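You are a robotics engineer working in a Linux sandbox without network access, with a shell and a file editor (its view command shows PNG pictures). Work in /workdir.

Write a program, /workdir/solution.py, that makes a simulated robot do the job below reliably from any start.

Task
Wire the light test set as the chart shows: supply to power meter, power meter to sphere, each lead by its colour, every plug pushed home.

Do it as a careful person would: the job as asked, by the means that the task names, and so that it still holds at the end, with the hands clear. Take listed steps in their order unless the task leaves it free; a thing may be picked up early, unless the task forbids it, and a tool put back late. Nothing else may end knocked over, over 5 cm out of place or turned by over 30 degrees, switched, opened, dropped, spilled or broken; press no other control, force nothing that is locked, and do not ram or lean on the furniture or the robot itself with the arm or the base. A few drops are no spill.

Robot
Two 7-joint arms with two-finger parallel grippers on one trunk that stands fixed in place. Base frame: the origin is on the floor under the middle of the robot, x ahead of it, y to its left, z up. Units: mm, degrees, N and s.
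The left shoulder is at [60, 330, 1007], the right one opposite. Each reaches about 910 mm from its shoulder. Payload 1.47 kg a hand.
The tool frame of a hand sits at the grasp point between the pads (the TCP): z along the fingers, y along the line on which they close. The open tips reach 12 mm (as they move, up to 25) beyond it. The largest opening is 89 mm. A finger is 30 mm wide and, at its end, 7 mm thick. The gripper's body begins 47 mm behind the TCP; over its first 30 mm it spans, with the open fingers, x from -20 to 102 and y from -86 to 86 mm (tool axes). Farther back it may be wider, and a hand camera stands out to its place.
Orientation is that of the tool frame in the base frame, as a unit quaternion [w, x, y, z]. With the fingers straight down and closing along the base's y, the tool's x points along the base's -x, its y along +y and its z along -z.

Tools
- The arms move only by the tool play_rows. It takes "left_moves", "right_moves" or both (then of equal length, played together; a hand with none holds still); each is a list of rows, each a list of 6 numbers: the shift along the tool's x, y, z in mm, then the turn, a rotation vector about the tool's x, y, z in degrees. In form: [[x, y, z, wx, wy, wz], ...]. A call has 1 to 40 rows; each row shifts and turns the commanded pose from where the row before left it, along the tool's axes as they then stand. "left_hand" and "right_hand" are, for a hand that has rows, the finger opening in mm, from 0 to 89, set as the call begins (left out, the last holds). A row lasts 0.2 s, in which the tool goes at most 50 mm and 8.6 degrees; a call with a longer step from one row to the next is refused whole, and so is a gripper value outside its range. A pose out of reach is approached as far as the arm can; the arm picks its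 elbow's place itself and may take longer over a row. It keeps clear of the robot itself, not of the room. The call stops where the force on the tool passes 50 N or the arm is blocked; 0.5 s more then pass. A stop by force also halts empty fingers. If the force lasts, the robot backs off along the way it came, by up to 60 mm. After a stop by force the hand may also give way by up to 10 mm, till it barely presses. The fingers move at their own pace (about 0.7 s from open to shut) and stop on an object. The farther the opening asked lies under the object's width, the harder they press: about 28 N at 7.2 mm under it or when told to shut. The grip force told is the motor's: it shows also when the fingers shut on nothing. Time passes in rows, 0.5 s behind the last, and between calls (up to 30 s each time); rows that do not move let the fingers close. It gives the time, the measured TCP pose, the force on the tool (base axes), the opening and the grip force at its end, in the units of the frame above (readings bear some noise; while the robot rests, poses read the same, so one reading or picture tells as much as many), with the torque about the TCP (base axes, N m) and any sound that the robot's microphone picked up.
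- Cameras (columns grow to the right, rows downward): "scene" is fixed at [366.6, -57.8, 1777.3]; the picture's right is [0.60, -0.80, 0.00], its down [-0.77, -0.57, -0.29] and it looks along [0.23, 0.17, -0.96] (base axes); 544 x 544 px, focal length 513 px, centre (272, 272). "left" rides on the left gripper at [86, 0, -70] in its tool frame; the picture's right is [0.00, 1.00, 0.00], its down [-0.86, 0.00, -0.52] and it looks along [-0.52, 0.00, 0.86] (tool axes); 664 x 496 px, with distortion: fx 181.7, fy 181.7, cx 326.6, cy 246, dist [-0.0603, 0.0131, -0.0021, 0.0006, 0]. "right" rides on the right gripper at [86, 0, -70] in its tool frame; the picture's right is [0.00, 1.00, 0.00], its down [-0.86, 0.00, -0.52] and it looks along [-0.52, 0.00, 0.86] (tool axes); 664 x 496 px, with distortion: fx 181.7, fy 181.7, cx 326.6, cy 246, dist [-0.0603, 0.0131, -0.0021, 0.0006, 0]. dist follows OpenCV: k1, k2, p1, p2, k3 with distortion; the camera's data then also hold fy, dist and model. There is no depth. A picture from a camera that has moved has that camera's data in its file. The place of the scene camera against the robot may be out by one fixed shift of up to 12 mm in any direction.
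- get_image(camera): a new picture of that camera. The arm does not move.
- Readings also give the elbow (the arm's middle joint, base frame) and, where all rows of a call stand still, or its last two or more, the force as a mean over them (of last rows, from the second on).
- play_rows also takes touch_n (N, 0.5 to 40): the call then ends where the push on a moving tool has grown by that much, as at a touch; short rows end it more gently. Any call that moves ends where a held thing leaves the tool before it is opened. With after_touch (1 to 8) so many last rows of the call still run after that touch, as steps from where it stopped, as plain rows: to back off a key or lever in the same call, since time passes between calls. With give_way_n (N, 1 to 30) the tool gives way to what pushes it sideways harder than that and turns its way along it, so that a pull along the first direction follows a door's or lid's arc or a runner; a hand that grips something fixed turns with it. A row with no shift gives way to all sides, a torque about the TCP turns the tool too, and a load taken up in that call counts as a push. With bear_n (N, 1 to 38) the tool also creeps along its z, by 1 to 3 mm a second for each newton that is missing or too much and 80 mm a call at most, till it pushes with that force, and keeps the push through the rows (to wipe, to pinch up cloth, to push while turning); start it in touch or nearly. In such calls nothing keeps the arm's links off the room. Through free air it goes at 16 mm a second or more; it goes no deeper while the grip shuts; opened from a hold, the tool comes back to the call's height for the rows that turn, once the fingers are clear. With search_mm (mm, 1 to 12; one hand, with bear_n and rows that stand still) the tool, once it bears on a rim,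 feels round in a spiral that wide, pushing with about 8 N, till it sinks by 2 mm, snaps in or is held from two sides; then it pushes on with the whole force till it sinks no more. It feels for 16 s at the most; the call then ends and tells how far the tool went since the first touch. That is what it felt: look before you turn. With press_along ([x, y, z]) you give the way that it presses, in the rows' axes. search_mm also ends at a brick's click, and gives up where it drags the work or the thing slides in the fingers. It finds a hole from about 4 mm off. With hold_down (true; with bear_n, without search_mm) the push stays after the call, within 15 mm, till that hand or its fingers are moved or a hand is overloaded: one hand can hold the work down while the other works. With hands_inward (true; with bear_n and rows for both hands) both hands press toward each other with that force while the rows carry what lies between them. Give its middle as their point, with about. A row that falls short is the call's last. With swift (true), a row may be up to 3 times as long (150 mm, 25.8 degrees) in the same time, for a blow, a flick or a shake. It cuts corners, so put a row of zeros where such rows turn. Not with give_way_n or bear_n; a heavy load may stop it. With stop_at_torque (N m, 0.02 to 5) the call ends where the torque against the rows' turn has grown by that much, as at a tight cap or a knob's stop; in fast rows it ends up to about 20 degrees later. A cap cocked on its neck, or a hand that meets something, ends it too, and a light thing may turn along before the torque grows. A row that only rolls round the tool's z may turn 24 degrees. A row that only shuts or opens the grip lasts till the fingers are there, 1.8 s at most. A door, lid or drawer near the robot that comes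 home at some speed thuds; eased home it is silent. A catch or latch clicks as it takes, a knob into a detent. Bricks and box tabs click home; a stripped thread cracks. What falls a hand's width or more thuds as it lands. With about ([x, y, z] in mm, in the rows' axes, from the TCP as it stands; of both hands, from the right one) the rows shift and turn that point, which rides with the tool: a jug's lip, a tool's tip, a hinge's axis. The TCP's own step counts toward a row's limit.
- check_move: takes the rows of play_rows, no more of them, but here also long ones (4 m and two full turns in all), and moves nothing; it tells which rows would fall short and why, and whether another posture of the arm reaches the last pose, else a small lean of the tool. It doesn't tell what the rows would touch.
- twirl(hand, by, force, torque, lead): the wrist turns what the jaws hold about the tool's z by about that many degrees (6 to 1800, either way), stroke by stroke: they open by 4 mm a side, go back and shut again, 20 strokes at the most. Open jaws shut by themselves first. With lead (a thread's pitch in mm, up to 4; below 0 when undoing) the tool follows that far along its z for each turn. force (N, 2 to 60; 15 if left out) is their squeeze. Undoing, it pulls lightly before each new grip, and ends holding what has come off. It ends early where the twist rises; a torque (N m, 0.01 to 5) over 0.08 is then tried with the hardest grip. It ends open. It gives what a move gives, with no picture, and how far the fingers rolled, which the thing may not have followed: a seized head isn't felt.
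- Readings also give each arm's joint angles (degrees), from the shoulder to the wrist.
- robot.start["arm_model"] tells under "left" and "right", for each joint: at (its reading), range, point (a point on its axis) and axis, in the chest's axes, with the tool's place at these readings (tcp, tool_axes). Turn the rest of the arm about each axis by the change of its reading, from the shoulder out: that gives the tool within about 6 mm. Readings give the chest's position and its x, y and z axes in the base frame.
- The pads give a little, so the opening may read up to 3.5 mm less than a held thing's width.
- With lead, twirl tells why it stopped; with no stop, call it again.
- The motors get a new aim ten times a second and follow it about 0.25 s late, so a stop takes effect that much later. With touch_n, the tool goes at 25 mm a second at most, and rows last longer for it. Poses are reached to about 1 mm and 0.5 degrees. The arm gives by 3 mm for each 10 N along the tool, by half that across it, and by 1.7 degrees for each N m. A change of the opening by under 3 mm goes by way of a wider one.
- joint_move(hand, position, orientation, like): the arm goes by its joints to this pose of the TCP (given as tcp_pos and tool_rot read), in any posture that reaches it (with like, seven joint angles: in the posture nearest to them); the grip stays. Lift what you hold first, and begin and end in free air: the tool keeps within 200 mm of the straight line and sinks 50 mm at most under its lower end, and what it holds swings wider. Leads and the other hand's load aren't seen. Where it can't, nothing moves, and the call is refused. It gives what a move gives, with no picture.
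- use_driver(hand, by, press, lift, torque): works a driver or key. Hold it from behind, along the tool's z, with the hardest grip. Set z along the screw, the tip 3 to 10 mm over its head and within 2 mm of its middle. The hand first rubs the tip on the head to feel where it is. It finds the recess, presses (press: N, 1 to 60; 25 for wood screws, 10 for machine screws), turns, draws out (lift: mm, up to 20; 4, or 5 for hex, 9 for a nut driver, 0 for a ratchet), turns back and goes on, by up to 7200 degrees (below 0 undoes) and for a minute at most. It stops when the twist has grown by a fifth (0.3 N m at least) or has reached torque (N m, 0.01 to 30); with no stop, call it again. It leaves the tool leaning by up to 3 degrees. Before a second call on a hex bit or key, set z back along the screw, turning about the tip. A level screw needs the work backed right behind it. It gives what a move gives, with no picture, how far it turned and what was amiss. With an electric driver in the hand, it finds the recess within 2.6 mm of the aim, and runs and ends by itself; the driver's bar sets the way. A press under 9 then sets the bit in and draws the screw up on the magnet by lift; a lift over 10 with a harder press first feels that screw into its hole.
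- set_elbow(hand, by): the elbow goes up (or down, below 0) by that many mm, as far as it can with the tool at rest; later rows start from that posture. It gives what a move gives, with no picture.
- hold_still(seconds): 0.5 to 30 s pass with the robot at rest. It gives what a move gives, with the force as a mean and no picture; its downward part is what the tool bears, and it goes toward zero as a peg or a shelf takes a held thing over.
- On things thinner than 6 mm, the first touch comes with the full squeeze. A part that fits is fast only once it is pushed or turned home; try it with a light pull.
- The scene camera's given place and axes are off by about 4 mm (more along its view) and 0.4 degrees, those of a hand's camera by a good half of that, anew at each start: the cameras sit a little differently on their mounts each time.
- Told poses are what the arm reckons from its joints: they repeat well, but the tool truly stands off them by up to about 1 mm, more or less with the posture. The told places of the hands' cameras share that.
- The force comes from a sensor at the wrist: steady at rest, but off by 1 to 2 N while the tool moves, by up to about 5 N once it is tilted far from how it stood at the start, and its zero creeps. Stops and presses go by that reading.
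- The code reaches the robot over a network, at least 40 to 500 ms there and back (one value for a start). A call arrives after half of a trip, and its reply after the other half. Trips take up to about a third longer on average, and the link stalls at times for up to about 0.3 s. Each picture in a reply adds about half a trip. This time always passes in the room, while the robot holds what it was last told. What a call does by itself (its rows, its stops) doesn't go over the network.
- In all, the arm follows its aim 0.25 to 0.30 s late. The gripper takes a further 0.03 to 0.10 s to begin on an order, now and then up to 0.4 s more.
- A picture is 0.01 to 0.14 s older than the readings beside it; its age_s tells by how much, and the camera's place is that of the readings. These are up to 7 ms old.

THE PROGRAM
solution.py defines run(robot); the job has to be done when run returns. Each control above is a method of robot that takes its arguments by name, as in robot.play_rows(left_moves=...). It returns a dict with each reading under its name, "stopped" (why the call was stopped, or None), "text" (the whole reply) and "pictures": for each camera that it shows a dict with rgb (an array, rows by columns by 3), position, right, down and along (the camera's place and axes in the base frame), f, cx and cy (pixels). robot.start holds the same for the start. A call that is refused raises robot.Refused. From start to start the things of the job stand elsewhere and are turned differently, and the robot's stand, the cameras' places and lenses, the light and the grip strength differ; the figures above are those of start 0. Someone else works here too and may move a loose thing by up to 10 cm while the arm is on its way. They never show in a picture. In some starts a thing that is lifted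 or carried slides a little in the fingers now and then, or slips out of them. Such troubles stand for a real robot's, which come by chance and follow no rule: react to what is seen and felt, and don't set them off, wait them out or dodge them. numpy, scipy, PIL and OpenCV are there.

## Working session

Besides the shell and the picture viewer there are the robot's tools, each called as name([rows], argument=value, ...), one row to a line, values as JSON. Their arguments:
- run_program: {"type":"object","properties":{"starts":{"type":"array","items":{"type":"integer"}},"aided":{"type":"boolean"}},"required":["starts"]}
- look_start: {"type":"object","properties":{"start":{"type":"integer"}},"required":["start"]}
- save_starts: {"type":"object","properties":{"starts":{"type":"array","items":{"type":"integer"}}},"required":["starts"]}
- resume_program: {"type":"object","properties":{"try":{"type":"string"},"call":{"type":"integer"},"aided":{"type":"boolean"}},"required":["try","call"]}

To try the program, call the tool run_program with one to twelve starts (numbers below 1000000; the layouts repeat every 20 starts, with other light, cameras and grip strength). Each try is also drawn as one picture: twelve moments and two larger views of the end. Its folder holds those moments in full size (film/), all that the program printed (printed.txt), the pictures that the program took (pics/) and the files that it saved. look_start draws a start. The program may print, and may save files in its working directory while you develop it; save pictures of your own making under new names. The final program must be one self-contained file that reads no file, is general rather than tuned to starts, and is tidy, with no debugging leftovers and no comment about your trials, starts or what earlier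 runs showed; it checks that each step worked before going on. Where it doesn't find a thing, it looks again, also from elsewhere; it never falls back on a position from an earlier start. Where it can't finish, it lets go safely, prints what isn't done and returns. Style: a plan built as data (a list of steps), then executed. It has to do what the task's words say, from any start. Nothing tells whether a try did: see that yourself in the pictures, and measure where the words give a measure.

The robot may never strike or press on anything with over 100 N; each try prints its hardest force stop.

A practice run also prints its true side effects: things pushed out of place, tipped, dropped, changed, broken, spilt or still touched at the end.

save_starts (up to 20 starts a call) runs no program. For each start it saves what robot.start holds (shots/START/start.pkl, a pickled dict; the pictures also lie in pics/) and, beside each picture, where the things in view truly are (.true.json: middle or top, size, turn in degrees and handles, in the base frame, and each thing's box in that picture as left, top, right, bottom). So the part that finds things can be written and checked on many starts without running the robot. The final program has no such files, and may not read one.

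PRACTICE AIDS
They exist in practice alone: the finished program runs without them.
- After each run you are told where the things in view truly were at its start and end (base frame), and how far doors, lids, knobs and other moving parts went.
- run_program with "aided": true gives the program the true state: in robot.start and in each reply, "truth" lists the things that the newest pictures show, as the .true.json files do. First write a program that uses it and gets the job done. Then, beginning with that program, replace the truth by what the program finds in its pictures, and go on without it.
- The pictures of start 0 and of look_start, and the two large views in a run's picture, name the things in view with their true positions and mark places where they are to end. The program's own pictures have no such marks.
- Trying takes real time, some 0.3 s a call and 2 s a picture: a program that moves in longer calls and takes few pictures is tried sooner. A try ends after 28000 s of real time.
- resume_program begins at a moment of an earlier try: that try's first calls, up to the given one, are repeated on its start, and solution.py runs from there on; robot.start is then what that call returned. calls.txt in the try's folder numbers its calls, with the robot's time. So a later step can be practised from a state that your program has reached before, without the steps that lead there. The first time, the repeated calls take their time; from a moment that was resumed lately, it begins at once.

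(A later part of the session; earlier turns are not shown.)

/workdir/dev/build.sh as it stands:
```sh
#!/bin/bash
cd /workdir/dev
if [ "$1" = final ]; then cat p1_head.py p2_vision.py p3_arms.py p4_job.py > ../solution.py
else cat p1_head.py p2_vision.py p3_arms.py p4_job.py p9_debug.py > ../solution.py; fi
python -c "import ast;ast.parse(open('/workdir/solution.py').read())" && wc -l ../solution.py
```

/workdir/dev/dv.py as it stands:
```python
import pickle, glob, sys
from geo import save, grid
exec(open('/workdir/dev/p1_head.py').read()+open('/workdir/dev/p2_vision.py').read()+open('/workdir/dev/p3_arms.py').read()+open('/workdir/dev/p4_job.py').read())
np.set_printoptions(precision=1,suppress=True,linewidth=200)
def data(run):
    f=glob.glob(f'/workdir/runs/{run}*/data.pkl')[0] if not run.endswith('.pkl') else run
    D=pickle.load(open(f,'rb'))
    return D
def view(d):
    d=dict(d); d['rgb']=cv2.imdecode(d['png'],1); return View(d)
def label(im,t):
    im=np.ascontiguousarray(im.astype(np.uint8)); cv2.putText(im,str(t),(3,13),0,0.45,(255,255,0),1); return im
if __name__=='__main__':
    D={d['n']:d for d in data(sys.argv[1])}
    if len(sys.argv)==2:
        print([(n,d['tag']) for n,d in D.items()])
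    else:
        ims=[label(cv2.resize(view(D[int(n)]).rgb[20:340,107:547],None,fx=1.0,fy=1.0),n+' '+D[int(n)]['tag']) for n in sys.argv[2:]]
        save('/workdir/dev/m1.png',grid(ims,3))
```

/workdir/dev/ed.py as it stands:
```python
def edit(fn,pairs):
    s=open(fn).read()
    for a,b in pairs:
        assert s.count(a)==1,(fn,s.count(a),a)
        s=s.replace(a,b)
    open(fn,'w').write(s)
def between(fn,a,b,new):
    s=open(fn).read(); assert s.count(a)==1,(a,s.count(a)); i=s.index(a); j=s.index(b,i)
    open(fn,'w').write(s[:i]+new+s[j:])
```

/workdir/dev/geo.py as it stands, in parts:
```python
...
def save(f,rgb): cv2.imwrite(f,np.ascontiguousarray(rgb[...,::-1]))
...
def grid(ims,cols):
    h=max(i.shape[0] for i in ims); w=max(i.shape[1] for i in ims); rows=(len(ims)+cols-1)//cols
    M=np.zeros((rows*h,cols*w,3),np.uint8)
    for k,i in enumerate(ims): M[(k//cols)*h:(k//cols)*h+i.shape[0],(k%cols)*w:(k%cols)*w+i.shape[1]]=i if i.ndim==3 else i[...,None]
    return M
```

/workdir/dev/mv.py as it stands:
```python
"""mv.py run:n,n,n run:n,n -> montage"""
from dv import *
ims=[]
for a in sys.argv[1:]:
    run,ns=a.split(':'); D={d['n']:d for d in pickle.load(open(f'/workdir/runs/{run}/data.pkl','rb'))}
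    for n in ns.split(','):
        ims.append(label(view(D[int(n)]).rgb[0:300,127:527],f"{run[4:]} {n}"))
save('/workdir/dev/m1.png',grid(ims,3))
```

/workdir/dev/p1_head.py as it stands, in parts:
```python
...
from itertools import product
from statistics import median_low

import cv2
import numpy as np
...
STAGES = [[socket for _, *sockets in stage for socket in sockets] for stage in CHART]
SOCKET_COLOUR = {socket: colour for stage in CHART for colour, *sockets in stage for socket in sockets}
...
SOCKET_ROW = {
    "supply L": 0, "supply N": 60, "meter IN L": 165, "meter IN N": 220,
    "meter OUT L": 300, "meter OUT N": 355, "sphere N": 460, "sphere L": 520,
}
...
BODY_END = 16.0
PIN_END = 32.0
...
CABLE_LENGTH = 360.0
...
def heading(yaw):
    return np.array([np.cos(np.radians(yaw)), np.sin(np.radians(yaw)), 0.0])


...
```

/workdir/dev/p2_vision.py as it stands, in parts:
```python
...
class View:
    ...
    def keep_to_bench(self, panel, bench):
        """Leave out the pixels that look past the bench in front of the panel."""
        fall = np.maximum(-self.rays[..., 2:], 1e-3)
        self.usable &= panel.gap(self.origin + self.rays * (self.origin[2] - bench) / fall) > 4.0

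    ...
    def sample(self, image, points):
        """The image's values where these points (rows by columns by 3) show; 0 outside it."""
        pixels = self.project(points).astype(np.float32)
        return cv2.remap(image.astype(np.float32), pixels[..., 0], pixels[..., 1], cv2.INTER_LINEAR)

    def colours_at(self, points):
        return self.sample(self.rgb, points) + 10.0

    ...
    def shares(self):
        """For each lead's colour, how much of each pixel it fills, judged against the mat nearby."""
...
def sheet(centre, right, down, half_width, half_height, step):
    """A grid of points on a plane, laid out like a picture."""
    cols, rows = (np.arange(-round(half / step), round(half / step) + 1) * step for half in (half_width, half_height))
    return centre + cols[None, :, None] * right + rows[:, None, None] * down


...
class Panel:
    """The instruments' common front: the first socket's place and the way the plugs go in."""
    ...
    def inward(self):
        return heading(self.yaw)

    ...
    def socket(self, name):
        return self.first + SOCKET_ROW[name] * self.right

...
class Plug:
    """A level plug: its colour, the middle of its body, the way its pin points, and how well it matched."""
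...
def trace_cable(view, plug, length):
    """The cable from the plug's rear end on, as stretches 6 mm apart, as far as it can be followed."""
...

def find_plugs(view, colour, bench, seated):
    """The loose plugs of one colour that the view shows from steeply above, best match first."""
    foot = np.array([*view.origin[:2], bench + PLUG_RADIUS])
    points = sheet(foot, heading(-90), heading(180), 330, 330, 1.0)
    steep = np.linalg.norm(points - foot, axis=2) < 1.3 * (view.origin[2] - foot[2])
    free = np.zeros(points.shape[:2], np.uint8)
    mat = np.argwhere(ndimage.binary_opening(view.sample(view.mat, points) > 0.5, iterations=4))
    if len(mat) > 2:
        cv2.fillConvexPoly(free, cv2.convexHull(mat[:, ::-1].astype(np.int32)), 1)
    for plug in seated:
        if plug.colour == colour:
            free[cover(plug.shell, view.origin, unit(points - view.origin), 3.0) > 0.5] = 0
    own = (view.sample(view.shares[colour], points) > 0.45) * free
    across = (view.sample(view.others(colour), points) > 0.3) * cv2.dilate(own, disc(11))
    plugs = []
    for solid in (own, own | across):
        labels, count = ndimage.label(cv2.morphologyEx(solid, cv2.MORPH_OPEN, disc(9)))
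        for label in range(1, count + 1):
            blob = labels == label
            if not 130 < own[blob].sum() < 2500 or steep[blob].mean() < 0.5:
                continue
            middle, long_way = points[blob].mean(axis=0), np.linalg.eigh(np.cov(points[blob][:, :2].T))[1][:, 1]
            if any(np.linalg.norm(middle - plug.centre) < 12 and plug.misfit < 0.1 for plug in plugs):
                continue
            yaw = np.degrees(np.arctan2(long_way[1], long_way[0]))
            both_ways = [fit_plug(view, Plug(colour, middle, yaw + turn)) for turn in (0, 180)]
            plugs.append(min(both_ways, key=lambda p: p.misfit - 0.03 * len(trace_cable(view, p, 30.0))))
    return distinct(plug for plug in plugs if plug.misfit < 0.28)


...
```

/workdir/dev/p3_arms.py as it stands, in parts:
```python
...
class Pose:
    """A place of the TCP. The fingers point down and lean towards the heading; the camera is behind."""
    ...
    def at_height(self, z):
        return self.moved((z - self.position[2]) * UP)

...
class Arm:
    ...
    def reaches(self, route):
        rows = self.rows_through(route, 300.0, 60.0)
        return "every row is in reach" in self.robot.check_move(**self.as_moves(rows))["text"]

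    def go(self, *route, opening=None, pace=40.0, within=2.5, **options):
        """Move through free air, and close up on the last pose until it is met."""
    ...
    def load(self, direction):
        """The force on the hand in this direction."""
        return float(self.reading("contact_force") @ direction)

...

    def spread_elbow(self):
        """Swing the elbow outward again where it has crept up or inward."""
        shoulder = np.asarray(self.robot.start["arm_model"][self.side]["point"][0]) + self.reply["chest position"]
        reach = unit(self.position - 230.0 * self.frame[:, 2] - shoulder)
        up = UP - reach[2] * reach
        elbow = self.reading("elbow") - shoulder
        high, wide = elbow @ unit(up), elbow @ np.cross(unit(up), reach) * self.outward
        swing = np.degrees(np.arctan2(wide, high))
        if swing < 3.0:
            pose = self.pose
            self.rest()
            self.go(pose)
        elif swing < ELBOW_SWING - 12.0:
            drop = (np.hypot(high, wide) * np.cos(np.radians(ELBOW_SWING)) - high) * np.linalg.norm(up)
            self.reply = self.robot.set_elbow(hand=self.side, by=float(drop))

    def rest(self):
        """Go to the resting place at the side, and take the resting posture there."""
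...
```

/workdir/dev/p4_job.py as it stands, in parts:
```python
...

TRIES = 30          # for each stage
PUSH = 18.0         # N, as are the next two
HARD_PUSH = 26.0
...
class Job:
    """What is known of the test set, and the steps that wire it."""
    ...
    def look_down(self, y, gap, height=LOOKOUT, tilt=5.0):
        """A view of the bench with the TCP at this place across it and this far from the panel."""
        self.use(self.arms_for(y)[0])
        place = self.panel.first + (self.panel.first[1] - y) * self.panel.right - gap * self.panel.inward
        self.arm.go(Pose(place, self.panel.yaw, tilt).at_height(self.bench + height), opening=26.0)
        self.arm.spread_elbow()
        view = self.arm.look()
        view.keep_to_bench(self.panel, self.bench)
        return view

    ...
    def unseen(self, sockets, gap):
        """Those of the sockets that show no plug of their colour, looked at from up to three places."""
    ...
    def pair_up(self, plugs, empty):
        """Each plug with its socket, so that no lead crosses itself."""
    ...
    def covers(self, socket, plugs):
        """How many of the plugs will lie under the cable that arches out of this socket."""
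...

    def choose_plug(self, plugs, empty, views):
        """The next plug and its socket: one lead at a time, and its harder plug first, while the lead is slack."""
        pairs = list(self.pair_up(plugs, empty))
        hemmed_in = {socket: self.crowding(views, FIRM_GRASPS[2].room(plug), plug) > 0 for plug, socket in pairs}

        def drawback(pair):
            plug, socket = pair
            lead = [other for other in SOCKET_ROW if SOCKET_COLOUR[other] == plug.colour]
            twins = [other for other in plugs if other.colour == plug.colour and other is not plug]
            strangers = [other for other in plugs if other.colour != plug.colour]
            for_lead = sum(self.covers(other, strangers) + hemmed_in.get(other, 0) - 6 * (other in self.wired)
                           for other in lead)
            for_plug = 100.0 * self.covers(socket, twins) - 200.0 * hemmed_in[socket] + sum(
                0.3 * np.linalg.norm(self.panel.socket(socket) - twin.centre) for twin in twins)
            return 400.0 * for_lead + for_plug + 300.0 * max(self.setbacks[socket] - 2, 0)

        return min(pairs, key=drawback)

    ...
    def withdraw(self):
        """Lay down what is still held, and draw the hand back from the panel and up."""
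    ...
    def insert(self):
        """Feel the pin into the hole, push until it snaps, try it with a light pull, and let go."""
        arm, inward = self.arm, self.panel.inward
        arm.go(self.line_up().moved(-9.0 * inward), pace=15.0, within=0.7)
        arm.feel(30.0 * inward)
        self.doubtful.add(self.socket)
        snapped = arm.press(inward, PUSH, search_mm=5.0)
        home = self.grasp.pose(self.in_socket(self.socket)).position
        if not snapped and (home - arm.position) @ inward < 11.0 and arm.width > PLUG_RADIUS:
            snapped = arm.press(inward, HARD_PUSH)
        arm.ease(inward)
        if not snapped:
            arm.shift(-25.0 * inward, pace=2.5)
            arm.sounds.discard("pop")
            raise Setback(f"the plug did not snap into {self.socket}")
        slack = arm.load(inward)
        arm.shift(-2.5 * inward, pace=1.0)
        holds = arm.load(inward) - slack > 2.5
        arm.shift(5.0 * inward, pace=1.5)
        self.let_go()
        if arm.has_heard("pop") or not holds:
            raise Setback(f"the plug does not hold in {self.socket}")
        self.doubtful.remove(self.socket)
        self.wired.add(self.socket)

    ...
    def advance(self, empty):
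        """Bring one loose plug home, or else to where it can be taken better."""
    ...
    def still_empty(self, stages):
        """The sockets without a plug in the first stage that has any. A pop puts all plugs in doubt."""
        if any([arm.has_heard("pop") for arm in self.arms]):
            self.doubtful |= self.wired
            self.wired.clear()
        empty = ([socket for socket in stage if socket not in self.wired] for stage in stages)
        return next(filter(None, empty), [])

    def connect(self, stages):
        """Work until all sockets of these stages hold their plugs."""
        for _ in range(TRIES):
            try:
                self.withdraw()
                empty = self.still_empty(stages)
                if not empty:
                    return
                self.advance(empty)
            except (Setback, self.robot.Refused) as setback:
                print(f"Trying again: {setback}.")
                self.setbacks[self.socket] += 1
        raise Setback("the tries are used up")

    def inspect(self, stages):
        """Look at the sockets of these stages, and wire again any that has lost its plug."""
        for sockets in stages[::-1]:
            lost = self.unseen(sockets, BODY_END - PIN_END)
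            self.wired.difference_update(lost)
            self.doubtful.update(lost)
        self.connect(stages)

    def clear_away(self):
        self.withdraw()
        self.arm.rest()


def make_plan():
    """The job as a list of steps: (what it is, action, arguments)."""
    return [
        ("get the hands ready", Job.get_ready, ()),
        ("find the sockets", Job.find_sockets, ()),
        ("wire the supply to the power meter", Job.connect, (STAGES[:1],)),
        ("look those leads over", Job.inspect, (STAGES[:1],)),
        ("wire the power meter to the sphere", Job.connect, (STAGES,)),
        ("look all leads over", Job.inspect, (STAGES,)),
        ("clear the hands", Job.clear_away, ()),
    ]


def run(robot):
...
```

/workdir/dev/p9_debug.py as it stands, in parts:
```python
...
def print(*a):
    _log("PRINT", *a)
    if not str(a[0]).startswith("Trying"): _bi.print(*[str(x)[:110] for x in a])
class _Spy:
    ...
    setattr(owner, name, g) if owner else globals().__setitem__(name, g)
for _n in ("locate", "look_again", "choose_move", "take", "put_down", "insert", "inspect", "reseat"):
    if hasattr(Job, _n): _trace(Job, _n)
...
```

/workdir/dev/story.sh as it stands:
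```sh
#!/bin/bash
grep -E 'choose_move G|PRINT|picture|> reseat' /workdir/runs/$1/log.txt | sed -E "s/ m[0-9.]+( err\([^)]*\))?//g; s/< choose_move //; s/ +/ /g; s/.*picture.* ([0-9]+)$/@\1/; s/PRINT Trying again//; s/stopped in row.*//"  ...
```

View /workdir/dev/z1.png

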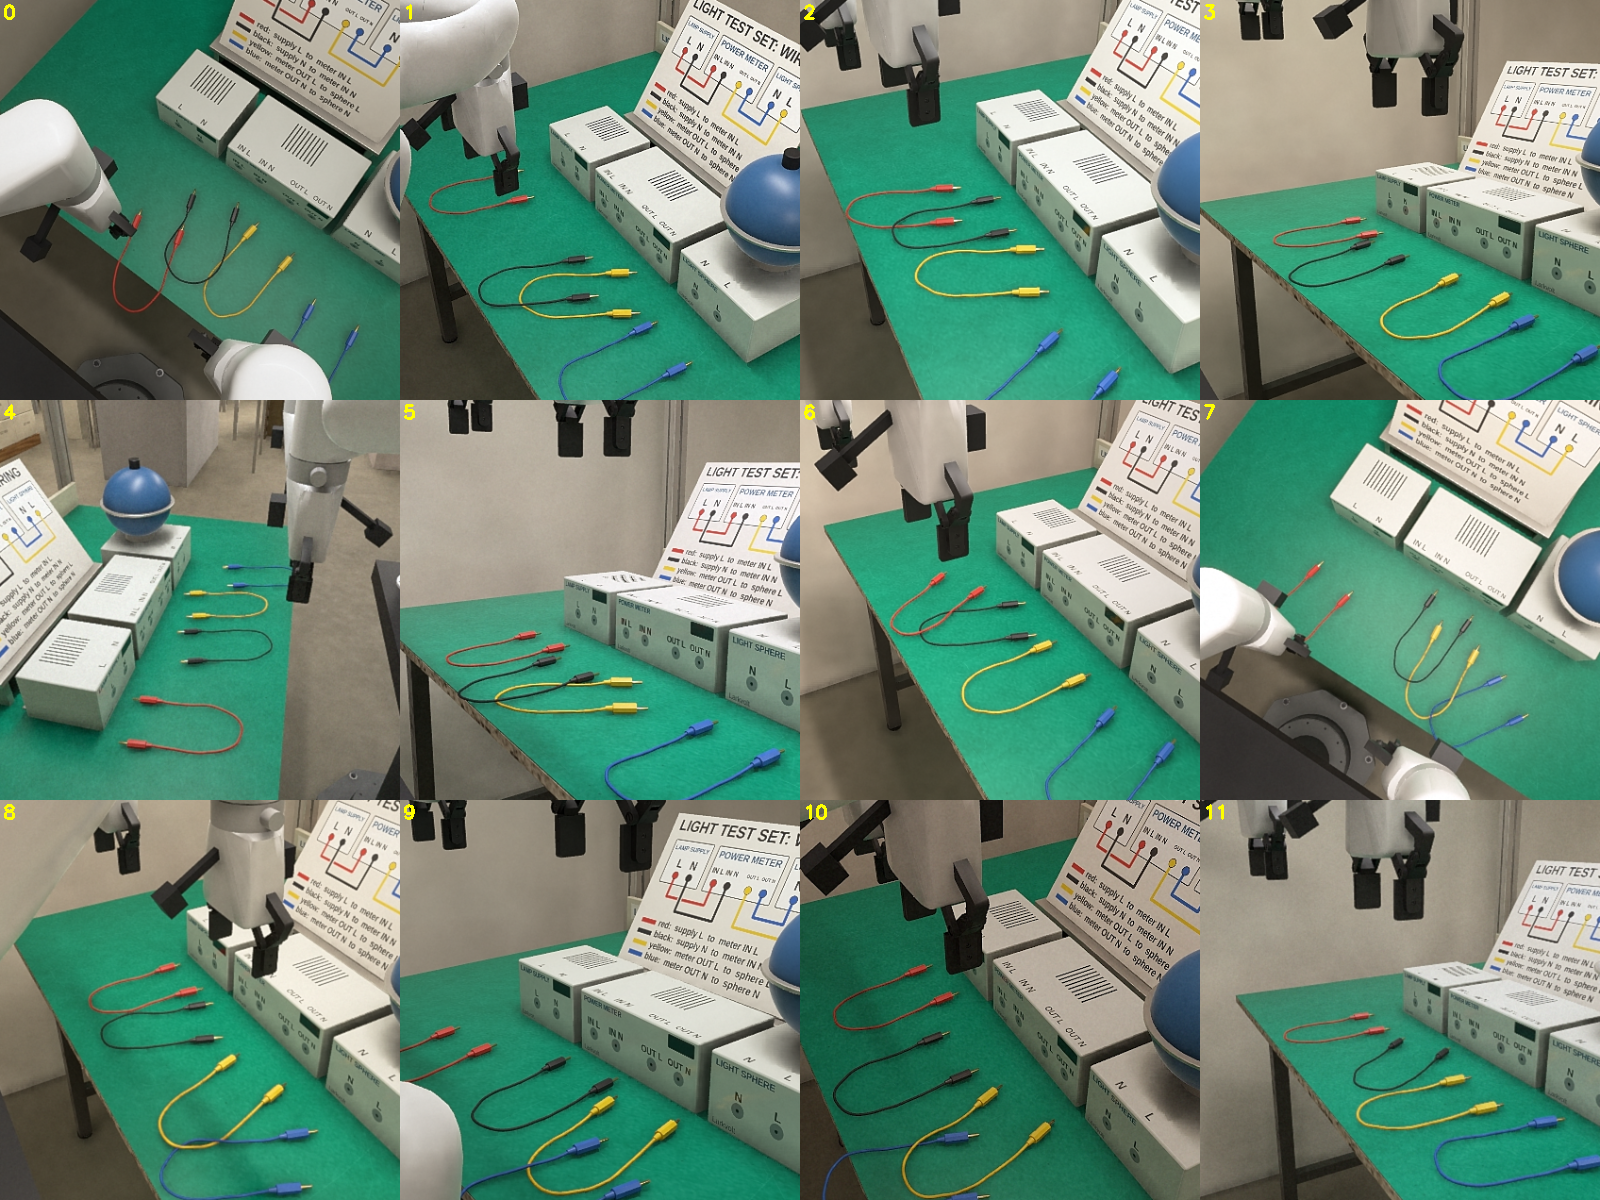

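View /workdir/dev/z2.png

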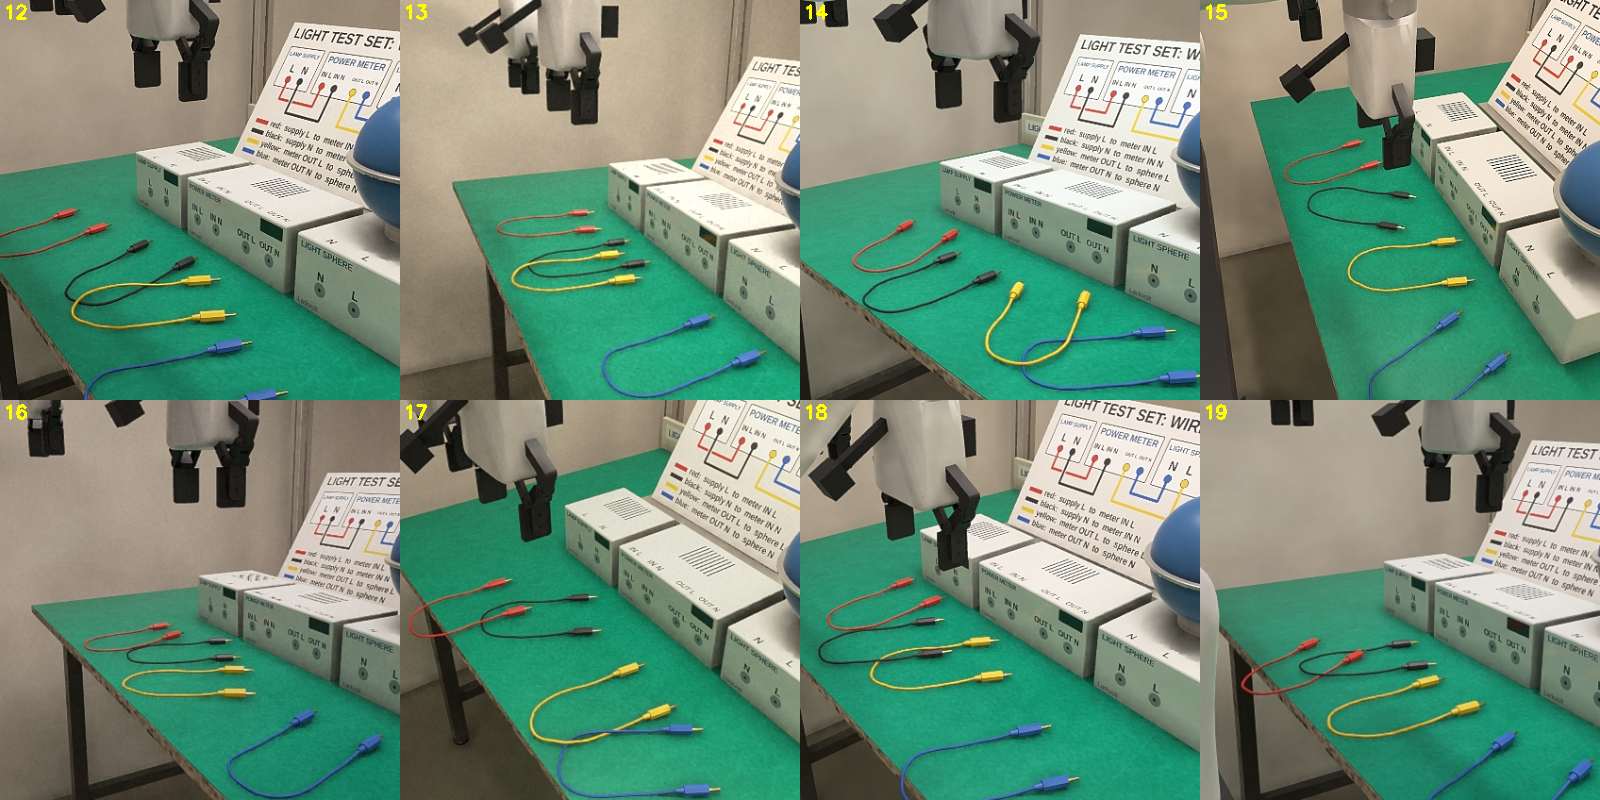

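```bash
cd /workdir/dev && ./story.sh 012_start8; ./story.sh 012_start13
```

```text
@5 @10 @12 @16 @21 @23
[ 38.6] G(firm o26 t10 a-5 c1.2 r0) cost 0 back 0 <red [548.4 330.8 747.5] -0> to [533.5 310.5 780.5] 0 @32 @42 @44
[ 80.2] G(firm o26 t10 a-5 c1.2 r0) cost 0 back 0 <red [547. 231.4 747.3] -3> to [533.9 145.5 780.3] 0 @52 @61 @63
[ 121.3] G(firm o26 t10 a-5 c1.2 r0) cost 0 back 0 <black [506.1 91.2 747.3] -21> to [534. 90.5 780.3] 0 @71 @80 @82
[ 160.2] G(firm o26 t10 a-5 c1.2 r0) cost 0 back 0 <black [542.6 186.2 747.4] -25> to [533.6 250.5 780.4] 0 @90 @100 @105 @107
[ 209.8] G(firm o26 t10 a-5 c1.2 r0) cost 0 back 0 <yellow [507. 19. 747.3] 15> to [534.2 10.5 780.3] 0 @115 @125 @127
[ 250.1] G(firm o26 t10 a-5 c1.2 r0) cost 0 back 0 <yellow [535.6 -81. 747.3] 20> to [ 534.7 -209.5 780.3] 0 @135 @145 @147 @149 @151
[ 297.0] G(cable o17 t2 a0 c0.5 r0) cost 930 back 0 <blue [ 480.1 -158.4 742.3] -56> to [379.1 -8.6 745.3] -56
[ 311.3] : the right arm was stopped:  @164 @166 @168 @170
[ 329.8] G(cable o17 t2 a0 c0.5 r0) cost 798 back 0 <blue [ 478.9 -154. 742.3] -59> to [386.2 1.5 745.3] -59
[ 344.6] : the right arm was stopped:  @183 @185 @187 @189
[ 363.9] G(firm o18 t10 a-5 c1.2 r0) cost 17 back 0 <blue [ 548.4 -226.5 747.1] -39> to [534.3 -44.5 780.1] 0 @198 @207 @209
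[ 410.7] G(firm o26 t10 a-5 c1.2 r0) cost 0 back 0 <blue [ 452.1 -237.5 747.2] -53> to [ 534.6 -149.5 780.2] 0 @217 @228 @232
[ 463.3] PRINT All four leads are wired as the chart shows. 
@5 @10 @12 @16 @21 @23
[ 37.9] G(firm o26 t10 a-5 c1.2 r0) cost 0 back 0 <black [588.4 -44.7 747.6] -3> to [581.4 -9.1 780.6] 0 @31 @41 @43
[ 80.6] G(firm o26 t10 a-5 c1.2 r0) cost 0 back 0 <black [593.8 56.7 746.7] -9> to [581. 150.9 779.7] 0 @51 @60 @62 @64 @66
[ 132.9] G(firm o18 t10 a-5 c1.2 r0) cost 104 back 0 <red [562.7 135.8 746.7] -11> to [581.3 45.9 779.7] 0
[ 142.0] : the fingers did not come down on the bench. @73 @75 @77 @79
[ 155.2] G(light o26 t4 a6 c4.8 r0) cost 104 back 0 <red [562.8 135.7 746.7] -11> to [541.1 60.8 758.7] -0 @91 @93
[ 188.9] G(firm o26 t10 a-5 c1.2 r0) cost 0 back 0 <red [541.7 58.9 746.7] -7> to [581.3 45.9 779.7] 0 @101 @111 @113
[ 230.5] G(firm o26 t10 a-5 c1.2 r0) cost 0 back 0 <red [584.1 234.7 746.7] 16> to [580.9 210.9 779.7] 0 @121 @130 @135 @137
[ 278.8] G(firm o26 t10 a-5 c1.2 r0) cost 0 back 0 <blue [ 592.7 -247.4 746.7] 7> to [ 581.8 -144.1 779.7] 0 @145 @154 @156
[ 322.0] G(firm o26 t10 a-5 c1.2 r0) cost 0 back 0 <blue [ 605.1 -347.8 746.9] -17> to [ 582. -249.1 779.9] 0 @164 @174 @176 @178 @180
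[ 370.8] G(firm o26 t10 a-5 c1.2 r0) cost 69 back 0 <yellow [557. 8.1 746.9] -9> to [581.6 -89.1 779.9] 0
[ 389.6] : the right arm was stopped:  @193 @195 @197 @199
[ 414.6] G(cable o17 t2 a0 c0.5 r0) cost 136 back 0 <yellow [504.6 -13.5 741.9] -31> to [437.8 26.7 744.9] -31 @212 @214 @216 @218
[ 449.6] G(light o20 t4 a6 c4.8 r0) cost 86 back 0 <yellow [524.8 9.5 746.9] -12> to [490.2 -48. 758.9] -0 @230 @232
[ 482.1] G(firm o26 t10 a-5 c1.2 r0) cost 0 back 0 <yellow [544. -92. 746.9] -9> to [ 582.2 -309.1 779.9] 0 @240 @249 @251
[ 531.7] G(firm o26 t10 a-5 c1.2 r0) cost 0 back 37 <yellow [508. -50.5 747.5] 66> to [581.6 -89.1 780.5] 0 @259 @269 @273
[ 587.9] PRINT All four leads are wired as the chart shows. 
```

```bash
cd /workdir/dev && python mv.py 012_start8:105,125,145,151,164,183,207,228 012_start13:174,193,212,249
```

```text
(no output)
```

View /workdir/dev/m1.png

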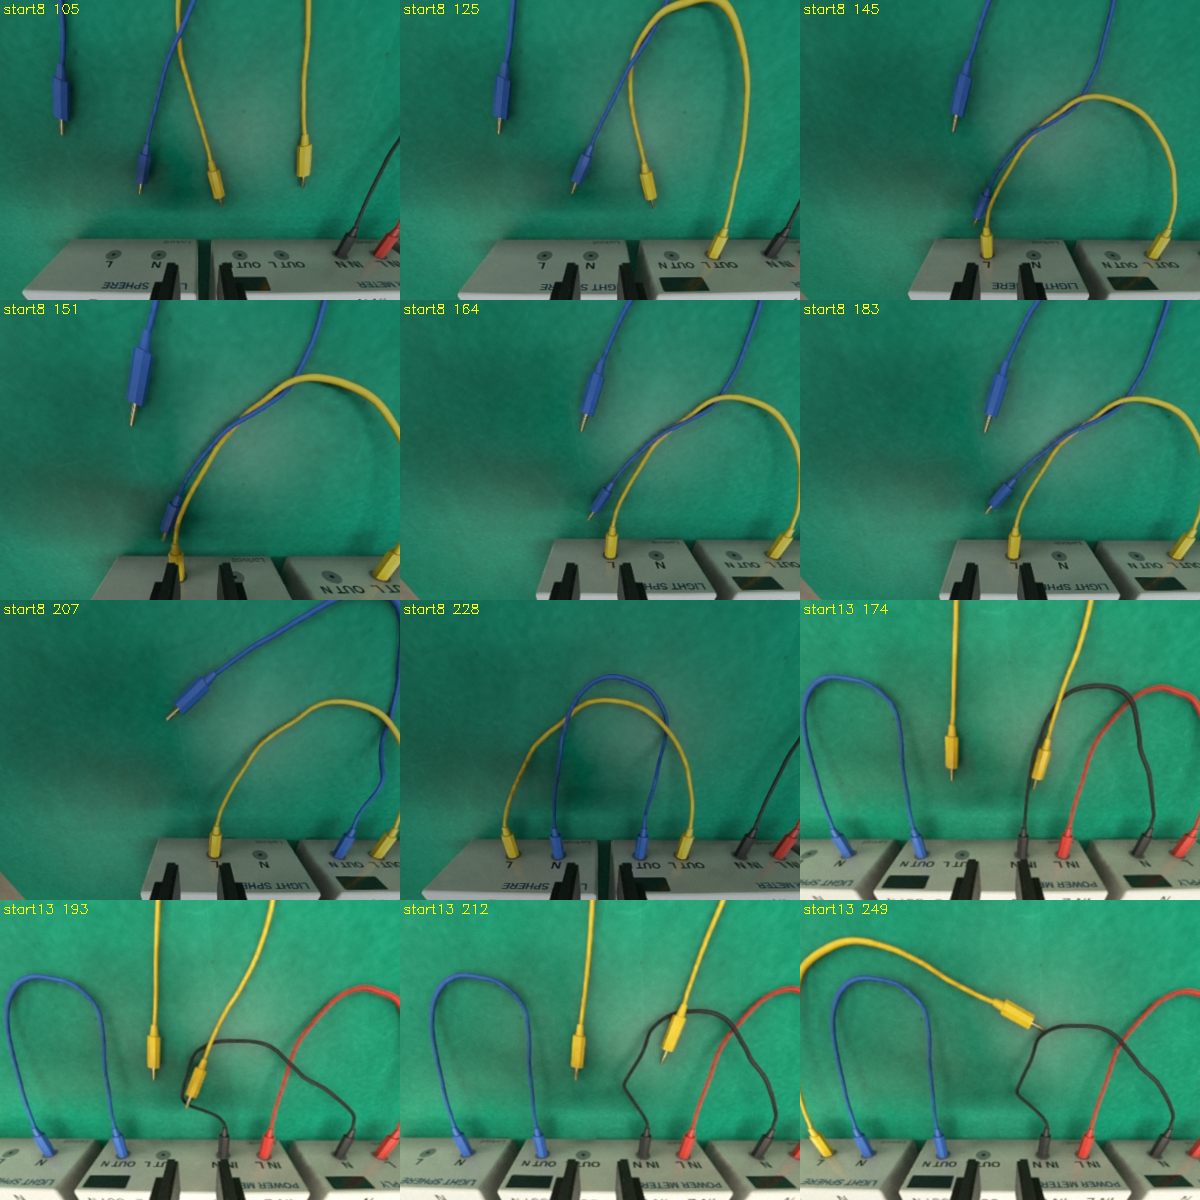

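```bash
cd /workdir/dev && python - <<'E'
from ed import *
edit('p2_vision.py',[('''def find_plugs(view, colour, bench, seated):''','''def buried(view, plug, colour):
    """How unlike itself the plug's cable looks where it meets a lead of this colour: much, if it passes under."""
    strips = [sheet(stretch.centre, heading(stretch.yaw - 90), stretch.axis, 5, 3, 1.0)
              for stretch in trace_cable(view, plug, CABLE_LENGTH / 2)]
    if not strips:
        return 0.0
    points = np.concatenate(strips)
    tone = np.log(view.colours_at(points))
    own = np.median(tone[np.arange(len(tone)), view.sample(view.shares[plug.colour], points).argmax(axis=1)], axis=0)
    met = (view.sample(view.shares[colour], points).max(axis=1) > 0.4) & (view.sample(view.usable, points).min(axis=1) > 0.99)
    return max(np.linalg.norm(tone - own, axis=2).min(axis=1)[met], default=0.0)


def find_plugs(view, colour, bench, seated):''')])
E
cat > t_u.py <<'E'
from dv import *
import os
ims=[]
for r in sorted(glob.glob('/workdir/runs/01[0-2]_*')+glob.glob('/workdir/runs/009_*')):
    if not os.path.exists(r+'/data.pkl'): continue
    D=pickle.load(open(r+'/data.pkl','rb'))
    for st,(a,b) in enumerate((("red","black"),("yellow","blue"))):
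        c=[d for d in D if d['tag']=='look_down' and 'wired' in d and len(d['wired'])==4*st]
        for d in c[:3]:
            if d['tcp'][2]<d['bench']+140: continue
            v=view(d); v.lens=(d['f'],d['fy'],d['cx'],d['cy']); P=Panel(d['first'],d['yaw']); v.keep_to_bench(P,d['bench'])
            seated=[Plug(SOCKET_COLOUR[s],P.socket(s)-20*P.inward,P.yaw) for s in SOCKET_ROW]
            A=find_plugs(v,a,d['bench'],seated); B=find_plugs(v,b,d['bench'],seated)
            if not A or not B: continue
            ua=max(buried(v,p,b) for p in A); ub=max(buried(v,p,a) for p in B)
            if ua+ub>0:
                print(os.path.basename(r),d['n'],a,round(ua,2),b,round(ub,2))
                ims.append(label(v.rgb[0:200,177:477],f"{os.path.basename(r)[4:]} {a[0]}{ua:.2f} {b[:3]}{ub:.2f}"))
save('m1.png',grid(ims[:24],4))
E
python t_u.py
```

```text
009_start0 20 red 0.66 black 0.16
009_start6 21 red 0.07 black 0.69
010_start10 121 yellow 0.33 blue 0.17
010_start10 125 yellow 0.11 blue 0.5
010_start14 133 yellow 0.14 blue 1.26
010_start7 104 yellow 0.1 blue 0.61
010_start8 108 yellow 1.43 blue 0.15
011_start17 137 yellow 1.31 blue 0.16
011_start18 21 red 0.08 black 0.11
011_start7 110 yellow 0.18 blue 0.57
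011_start8 103 yellow 1.42 blue 0.11
012_start14 132 yellow 0.09 blue 1.24
012_start6 20 red 0.06 black 0.6
012_start7 104 yellow 0.12 blue 0.6
012_start8 105 yellow 1.45 blue 0.12
```

View /workdir/dev/m1.png

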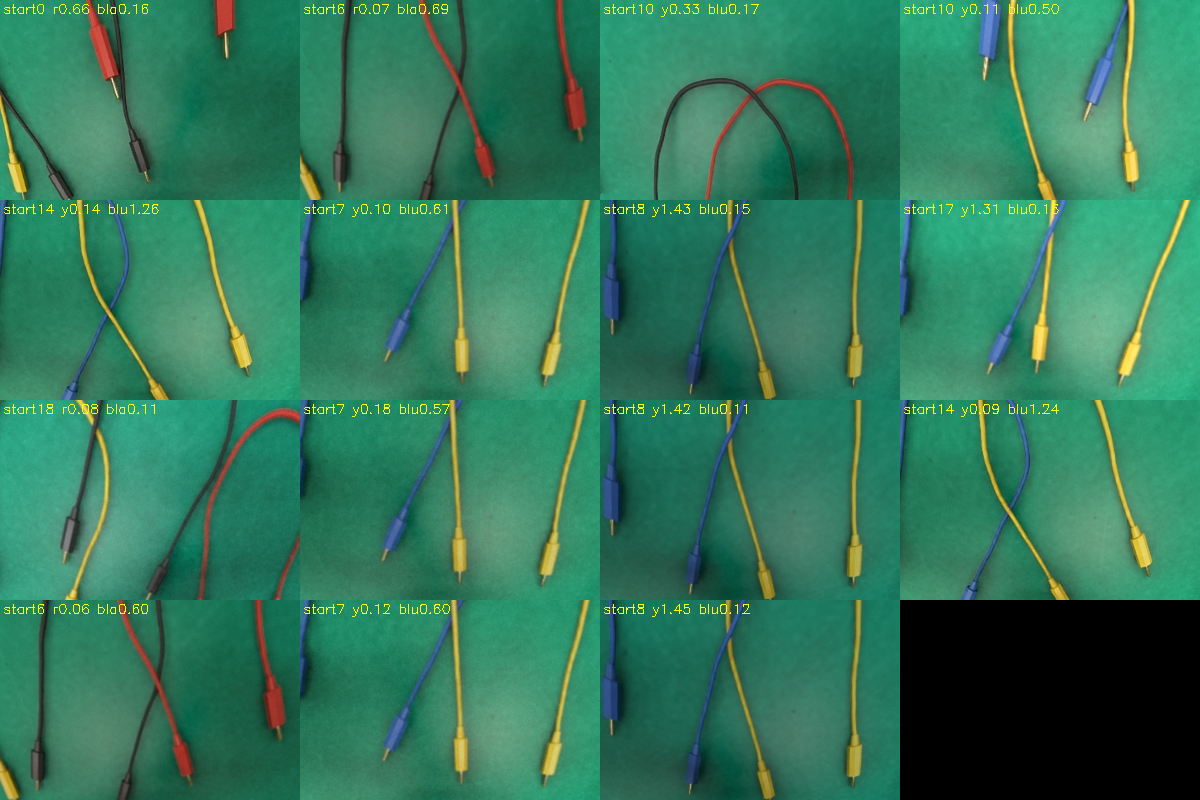

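```bash
cd /workdir/runs && grep -n -B12 -A10 'short of its aim' 012_start2/log.txt | cut -c1-210; python - <<'E'
import re,glob
vals=[]
for f in sorted(glob.glob('/workdir/runs/012_*/log.txt')):
    L=[l for l in open(f) if '#' in l and 'play_rows' in l]
    out=[]
    for i,l in enumerate(L):
        if re.search(r'play_rows . 3 \{\} ',l) and i+1<len(L) and re.search(r'play_rows . 4 \{\} ',L[i+1]):
            g=lambda s: float(re.search(r'F \[\s*(-?[\d.]+)',s).group(1))
            out.append((g(L[i-1]),round(g(l)-g(L[i-1]),1),g(L[i+1])))
    print(f.split('/')[-2],out)
E
```

```text
164-[ 259.6]     #120 play_rows r 3 {'right_hand': 26.0} p [603.9  -2.3 900.4] ytr [0.2 4.8 0.1] F [-0.2  0.3 -0.1] w 25.5 J [-114  -42 -166] 
165-[ 262.6]     #121 play_rows r 12 {} p [ 399.4 -398.5  999.7] ytr [ 0.1  0.3 -0. ] F [-0.5 -0.2 -0.5] w 25.5 J [-125   46 -160] 
166-[ 263.7]     #122 play_rows r 2 {} p [ 400.8 -400.4 1000.9] ytr [-0.   0.  -0.2] F [-0.1 -0.1 -0.3] w 25.5 J [-125   45 -160] 
167-[ 267.1]     #123 play_rows r 13 {} p [604.1  -2.6 899.7] ytr [-0.   4.2  0. ] F [ 0.1 -0.5 -0.1] w 25.5 J [-113  -44 -167] 
168-[ 267.1]     picture {'camera': 'right'} 124
169-[ 267.1]       shows red [648.  109.6 779.9] True red
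170-[ 267.1]       shows red [648.3 -55.4 779.9] True red
171-[ 267.1]       shows black [648.1  49.6 779.9] True black
172-[ 267.1]       shows black [ 648.5 -110.4  779.9] True black
173-[ 267.1] > locate supply N
174-[ 269.8]     #125 play_rows r 9 {'right_hand': 26.0} p [ 605.2 -285.9  899.4] ytr [-0.1  5.3 -0.5] F [-0.2  0.  -0.4] w 25.5 J [-171  -15 -175] 
175-[ 270.7]     #126 play_rows r 2 {'right_hand': 26.0} p [ 604.9 -291.8  899.5] ytr [-0.5  5.2 -0.7] F [-0.2 -0.2 -0.2] w 25.5 J [-171  -15 -176] 
176:[ 270.7] PRINT Trying again: the right arm stays 7 mm short of its aim.
177-[ 270.7] > locate supply N
178-[ 271.6]     #127 play_rows r 2 {'right_hand': 26.0} p [ 605.  -294.2  900.5] ytr [-0.5  5.2 -0.6] F [-0.4  0.  -0.4] w 25.5 J [-171  -15 -176] 
179-[ 272.8]     #128 play_rows r 2 {'right_hand': 26.0} p [ 603.9 -296.7  899.1] ytr [-0.7  5.  -0.9] F [ 0.1  0.  -0.2] w 25.5 J [-171  -15 -176] 
180-[ 273.6]     #129 play_rows r 7 {} p [ 604.  -296.6  899.4] ytr [-0.7  5.  -0.9] F [-0.2 -0.2  0. ] w 25.5 J [-171  -15 -176] 
181-[ 275.8]     #130 joint_move r 0 {} p [ 399.9 -400.5  999.8] ytr [0.1 0.  0.1] F [-0.3  0.   0. ] w 25.5 J [-119   51 -156] 
182-[ 276.9]     #131 play_rows r 2 {} p [ 400.  -400.2  999.9] ytr [0.1 0.  0. ] F [ 0.1 -0.3 -0.2] w 25.5 J [-119   51 -156] 
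183-[ 279.1]     #132 play_rows r 8 {} p [ 604.3 -297.2  899.5] ytr [-0.8  5.   0. ] F [-0.2  0.  -0.1] w 25.5 J [ -58   38 -147] 
184-[ 279.1]     picture {'camera': 'right'} 133
185-[ 279.1] < locate [[<yellow [ 559.7 -275.3  746.9] -24 m0.06 err(-1.7,-0.2,-0.1,-0.0)>, <yellow [ 599.6 -183.6  746.9] -24 m0.10 err(-3.0,0.0,-0.1,0.1)>, <blue [ 539.6 -374.7  746.9] 22 m0.02 err(-1.7,0.1,-
186-[ 279.1] > look_again meter OUT L
012_start13 [(-1.2, 5.8, -4.7), (-1.7, 6.8, -5.9), (-0.3, 5.1, -4.7), (-0.1, 5.0, -5.8), (-1.1, 7.2, -5.3), (-0.5, 6.9, -5.3), (1.4, 5.9, -4.7), (-0.5, 6.6, -4.6)]
012_start14 [(-1.4, 4.2, -7.2), (0.4, 2.2, -6.8), (0.0, 2.8, -6.6), (-0.2, 4.9, -6.8), (0.3, 3.4, -7.6), (-0.1, 5.0, -6.9), (-1.1, 5.8, -7.1), (1.1, 2.5, -7.6)]
012_start2 [(-0.8, 6.4, -5.9), (-1.5, 7.0, -5.6), (-0.5, 5.4, -5.5), (-1.6, 7.4, -5.6), (-0.2, 5.9, -6.0), (-3.0, 8.5, -6.2), (0.0, 6.5, -6.4), (0.4, 5.3, -6.1)]
012_start6 [(-0.9, 6.2, -7.3), (-1.2, 6.6, -6.8), (-1.9, 7.3, -6.2), (-1.6, 7.1, -6.1), (-2.1, 8.0, -5.8), (-0.6, 6.4, -6.6), (-1.0, 6.7, -5.8), (0.1, 6.2, -6.7)]
012_start7 [(-0.2, 5.4, -4.8), (-1.7, 7.4, -6.1), (-1.8, 6.5, -6.0), (-1.1, 7.0, -5.6), (0.0, 6.4, -5.6), (1.4, 5.1, -5.9), (-1.2, 6.5, -6.0), (0.8, 4.5, -6.1)]
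012_start8 [(0.6, 5.1, -5.7), (0.0, 5.1, -5.5), (-0.4, 5.5, -4.7), (-0.8, 6.5, -5.8), (0.3, 4.9, -4.5), (-0.5, 5.9, -5.2), (0.4, 4.6, -4.4), (-0.5, 5.9, -4.6)]
```

```bash
cd /workdir/dev && python - <<'E'
from ed import *
between('p2_vision.py','def buried(view, plug, colour):','def find_plugs(','''def buried(view, plug, colour):
    """How unlike itself the plug's cable looks where it meets a lead of this colour: much, if it passes under."""
    path = trace_cable(view, plug, CABLE_LENGTH / 2)
    if not path:
        return 0.0
    points = np.concatenate([sheet(part.centre, heading(part.yaw - 90), part.axis, 5, 3, 1.0) for part in path])
    tone = np.log(view.colours_at(points))
    own = np.median(tone[np.arange(len(tone)), view.sample(view.shares[plug.colour], points).argmax(axis=1)], axis=0)
    shown = view.sample(view.usable, points).min(axis=1) > 0.99
    met = view.sample(view.shares[colour], points).max(axis=1) > 0.4
    return max(np.linalg.norm(tone - own, axis=2).min(axis=1)[shown & met], default=0.0)


''')
edit('p3_arms.py',[
('''    def spread_elbow(self):
        """Swing the elbow outward again where it has crept up or inward."""
        shoulder''','''    def travel(self, pose, opening):
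        """Go to a high pose, and swing the elbow outward again where it has crept up or inward."""
        if not self.reaches([pose]):
            self.rest()
        self.go(pose, opening=opening)
        shoulder'''),
('''            pose = self.pose
            self.rest()
            self.go(pose)''','''            self.rest()
            self.go(pose)'''),
])
edit('p4_job.py',[
('''        self.arm.go(Pose(place, self.panel.yaw, tilt).at_height(self.bench + height), opening=26.0)
        self.arm.spread_elbow()
''','''        self.arm.travel(Pose(place, self.panel.yaw, tilt).at_height(self.bench + height), opening=26.0)
'''),
('''TRIES = 30          # for each stage
''',''),
('''    def choose_plug(self, plugs, empty, views):
        """The next plug and its socket: one lead at a time, and its harder plug first, while the lead is slack."""
        pairs = list(self.pair_up(plugs, empty))
''','''    def lower_lead(self, plugs):
        """The colour of the lead that passes under the other; None if the two do not cross."""
        view = self.look_down(np.mean([plug.centre[1] for plug in plugs]), 160.0)
        depth, colour = max(((buried(view, plug, other.colour), plug.colour)
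                             for plug, other in product(plugs, plugs) if plug.colour != other.colour), default=(0, None))
        return colour if depth > 0.45 else None

    def choose_plug(self, plugs, empty, views):
        """The next plug and its socket.

        One lead is done at a time: the upper one first, or the two would wind round each other,
        and its harder plug first, while it is still slack.
        """
        pairs = list(self.pair_up(plugs, empty))
        lower = self.lower_lead(plugs) if empty in STAGES else None
'''),
('''            for_lead = sum(self.covers(other, strangers) + hemmed_in.get(other, 0) - 6 * (other in self.wired)
                           for other in lead)
''','''            for_lead = 5 * (plug.colour == lower) + sum(
                self.covers(other, strangers) + hemmed_in.get(other, 0) - 6 * (other in self.wired) for other in lead)
'''),
('holds = arm.load(inward) - slack > 2.5','holds = arm.load(inward) - slack > 1.2'),
])
s=open('p4_job.py').read()
i=s.index('    def connect(self, stages):')
s=s[:i]+'''    def connect(self, stages):
        """Take on the next plug of these stages; tells whether there was one."""
        self.withdraw()
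        empty = self.still_empty(stages)
        if empty:
            self.advance(empty)
        return bool(empty)

    def inspect(self, stages):
        """Look at the sockets of these stages; any that does not show its plug counts as empty again."""
        for sockets in stages[::-1]:
            lost = self.unseen(sockets, BODY_END - PIN_END)
            self.wired.difference_update(lost)
            self.doubtful.update(lost)

    def clear_away(self):
        self.withdraw()
        self.arm.rest()


# -------------------------------------------------------------------- the plan

@dataclass
class Step:
    """A step of the plan. Its action is repeated after a setback, and while it tells of more to do."""
    name: str
    action: Callable
    arguments: tuple = ()
    rounds: int = 3

    def carry_out(self, job):
        """Tells whether the step is done."""
        for _ in range(self.rounds):
            try:
                if not self.action(job, *self.arguments):
                    return True
            except (Setback, job.robot.Refused) as setback:
                print(f"Setback: {setback}.")
                job.setbacks[job.socket] += 1
                if not job.recover():
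                    break
        return False


PLAN = [
    Step("get the hands ready", Job.get_ready),
    Step("find the sockets", Job.find_sockets),
    Step("wire the supply to the power meter", Job.connect, (STAGES[:1],), rounds=30),
    Step("look those leads over", Job.inspect, (STAGES[:1],)),
    Step("wire the power meter to the sphere", Job.connect, (STAGES,), rounds=30),
    Step("look all leads over", Job.inspect, (STAGES,)),
    Step("see to any plug that has come loose", Job.connect, (STAGES,), rounds=15),
    Step("clear the hands", Job.clear_away),
]


def run(robot):
    job = Job(robot)
    for number, step in enumerate(PLAN):
        if not step.carry_out(job):
            job.recover()
            print(f"Not done: {'; '.join(left.name for left in PLAN[number:])}.")
            return
    print("All four leads are wired as the chart shows.")
'''
s=s.replace('''        self.withdraw()
        self.arm.rest()

''','''        self.withdraw()
        self.arm.rest()

    def recover(self):
        """Let go and clear the hands after a setback; tells whether that worked."""
        for _ in range(3):
            with suppress(Setback, self.robot.Refused):
                self.clear_away()
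                return True
        return False

''')
open('p4_job.py','w').write(s)
edit('p1_head.py',[('from statistics import median_low\n','from statistics import median_low\nfrom typing import Callable\n')])
edit('p9_debug.py',[('if not str(a[0]).startswith("Trying")','if not str(a[0]).startswith("Setback")'),
('("locate", "look_again", "choose_move", "take", "put_down", "insert", "inspect", "reseat")','("locate", "lower_lead", "look_again", "choose_move", "take", "put_down", "insert", "reseat")')])
E
sed -i 's/PRINT Trying again/PRINT Setback/; s/choose_move G|PRINT/choose_move G|< lower_lead|PRINT/' story.sh; ./build.sh; awk 'length>120{print FILENAME": "FNR": "length}' p[1-4]*.py
```

```text
1386 ../solution.py
p4_job.py: 247: 121
```

```bash
cd /workdir/dev && python - <<'E'
from ed import *
edit('p4_job.py',[('''        depth, colour = max(((buried(view, plug, other.colour), plug.colour)
                             for plug, other in product(plugs, plugs) if plug.colour != other.colour), default=(0, None))
''','''        depths = [(buried(view, plug, other.colour), plug.colour)
                  for plug, other in product(plugs, plugs) if plug.colour != other.colour]
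        depth, colour = max(depths, default=(0.0, None))
''')])
E
./build.sh
```

```text
1387 ../solution.py
```

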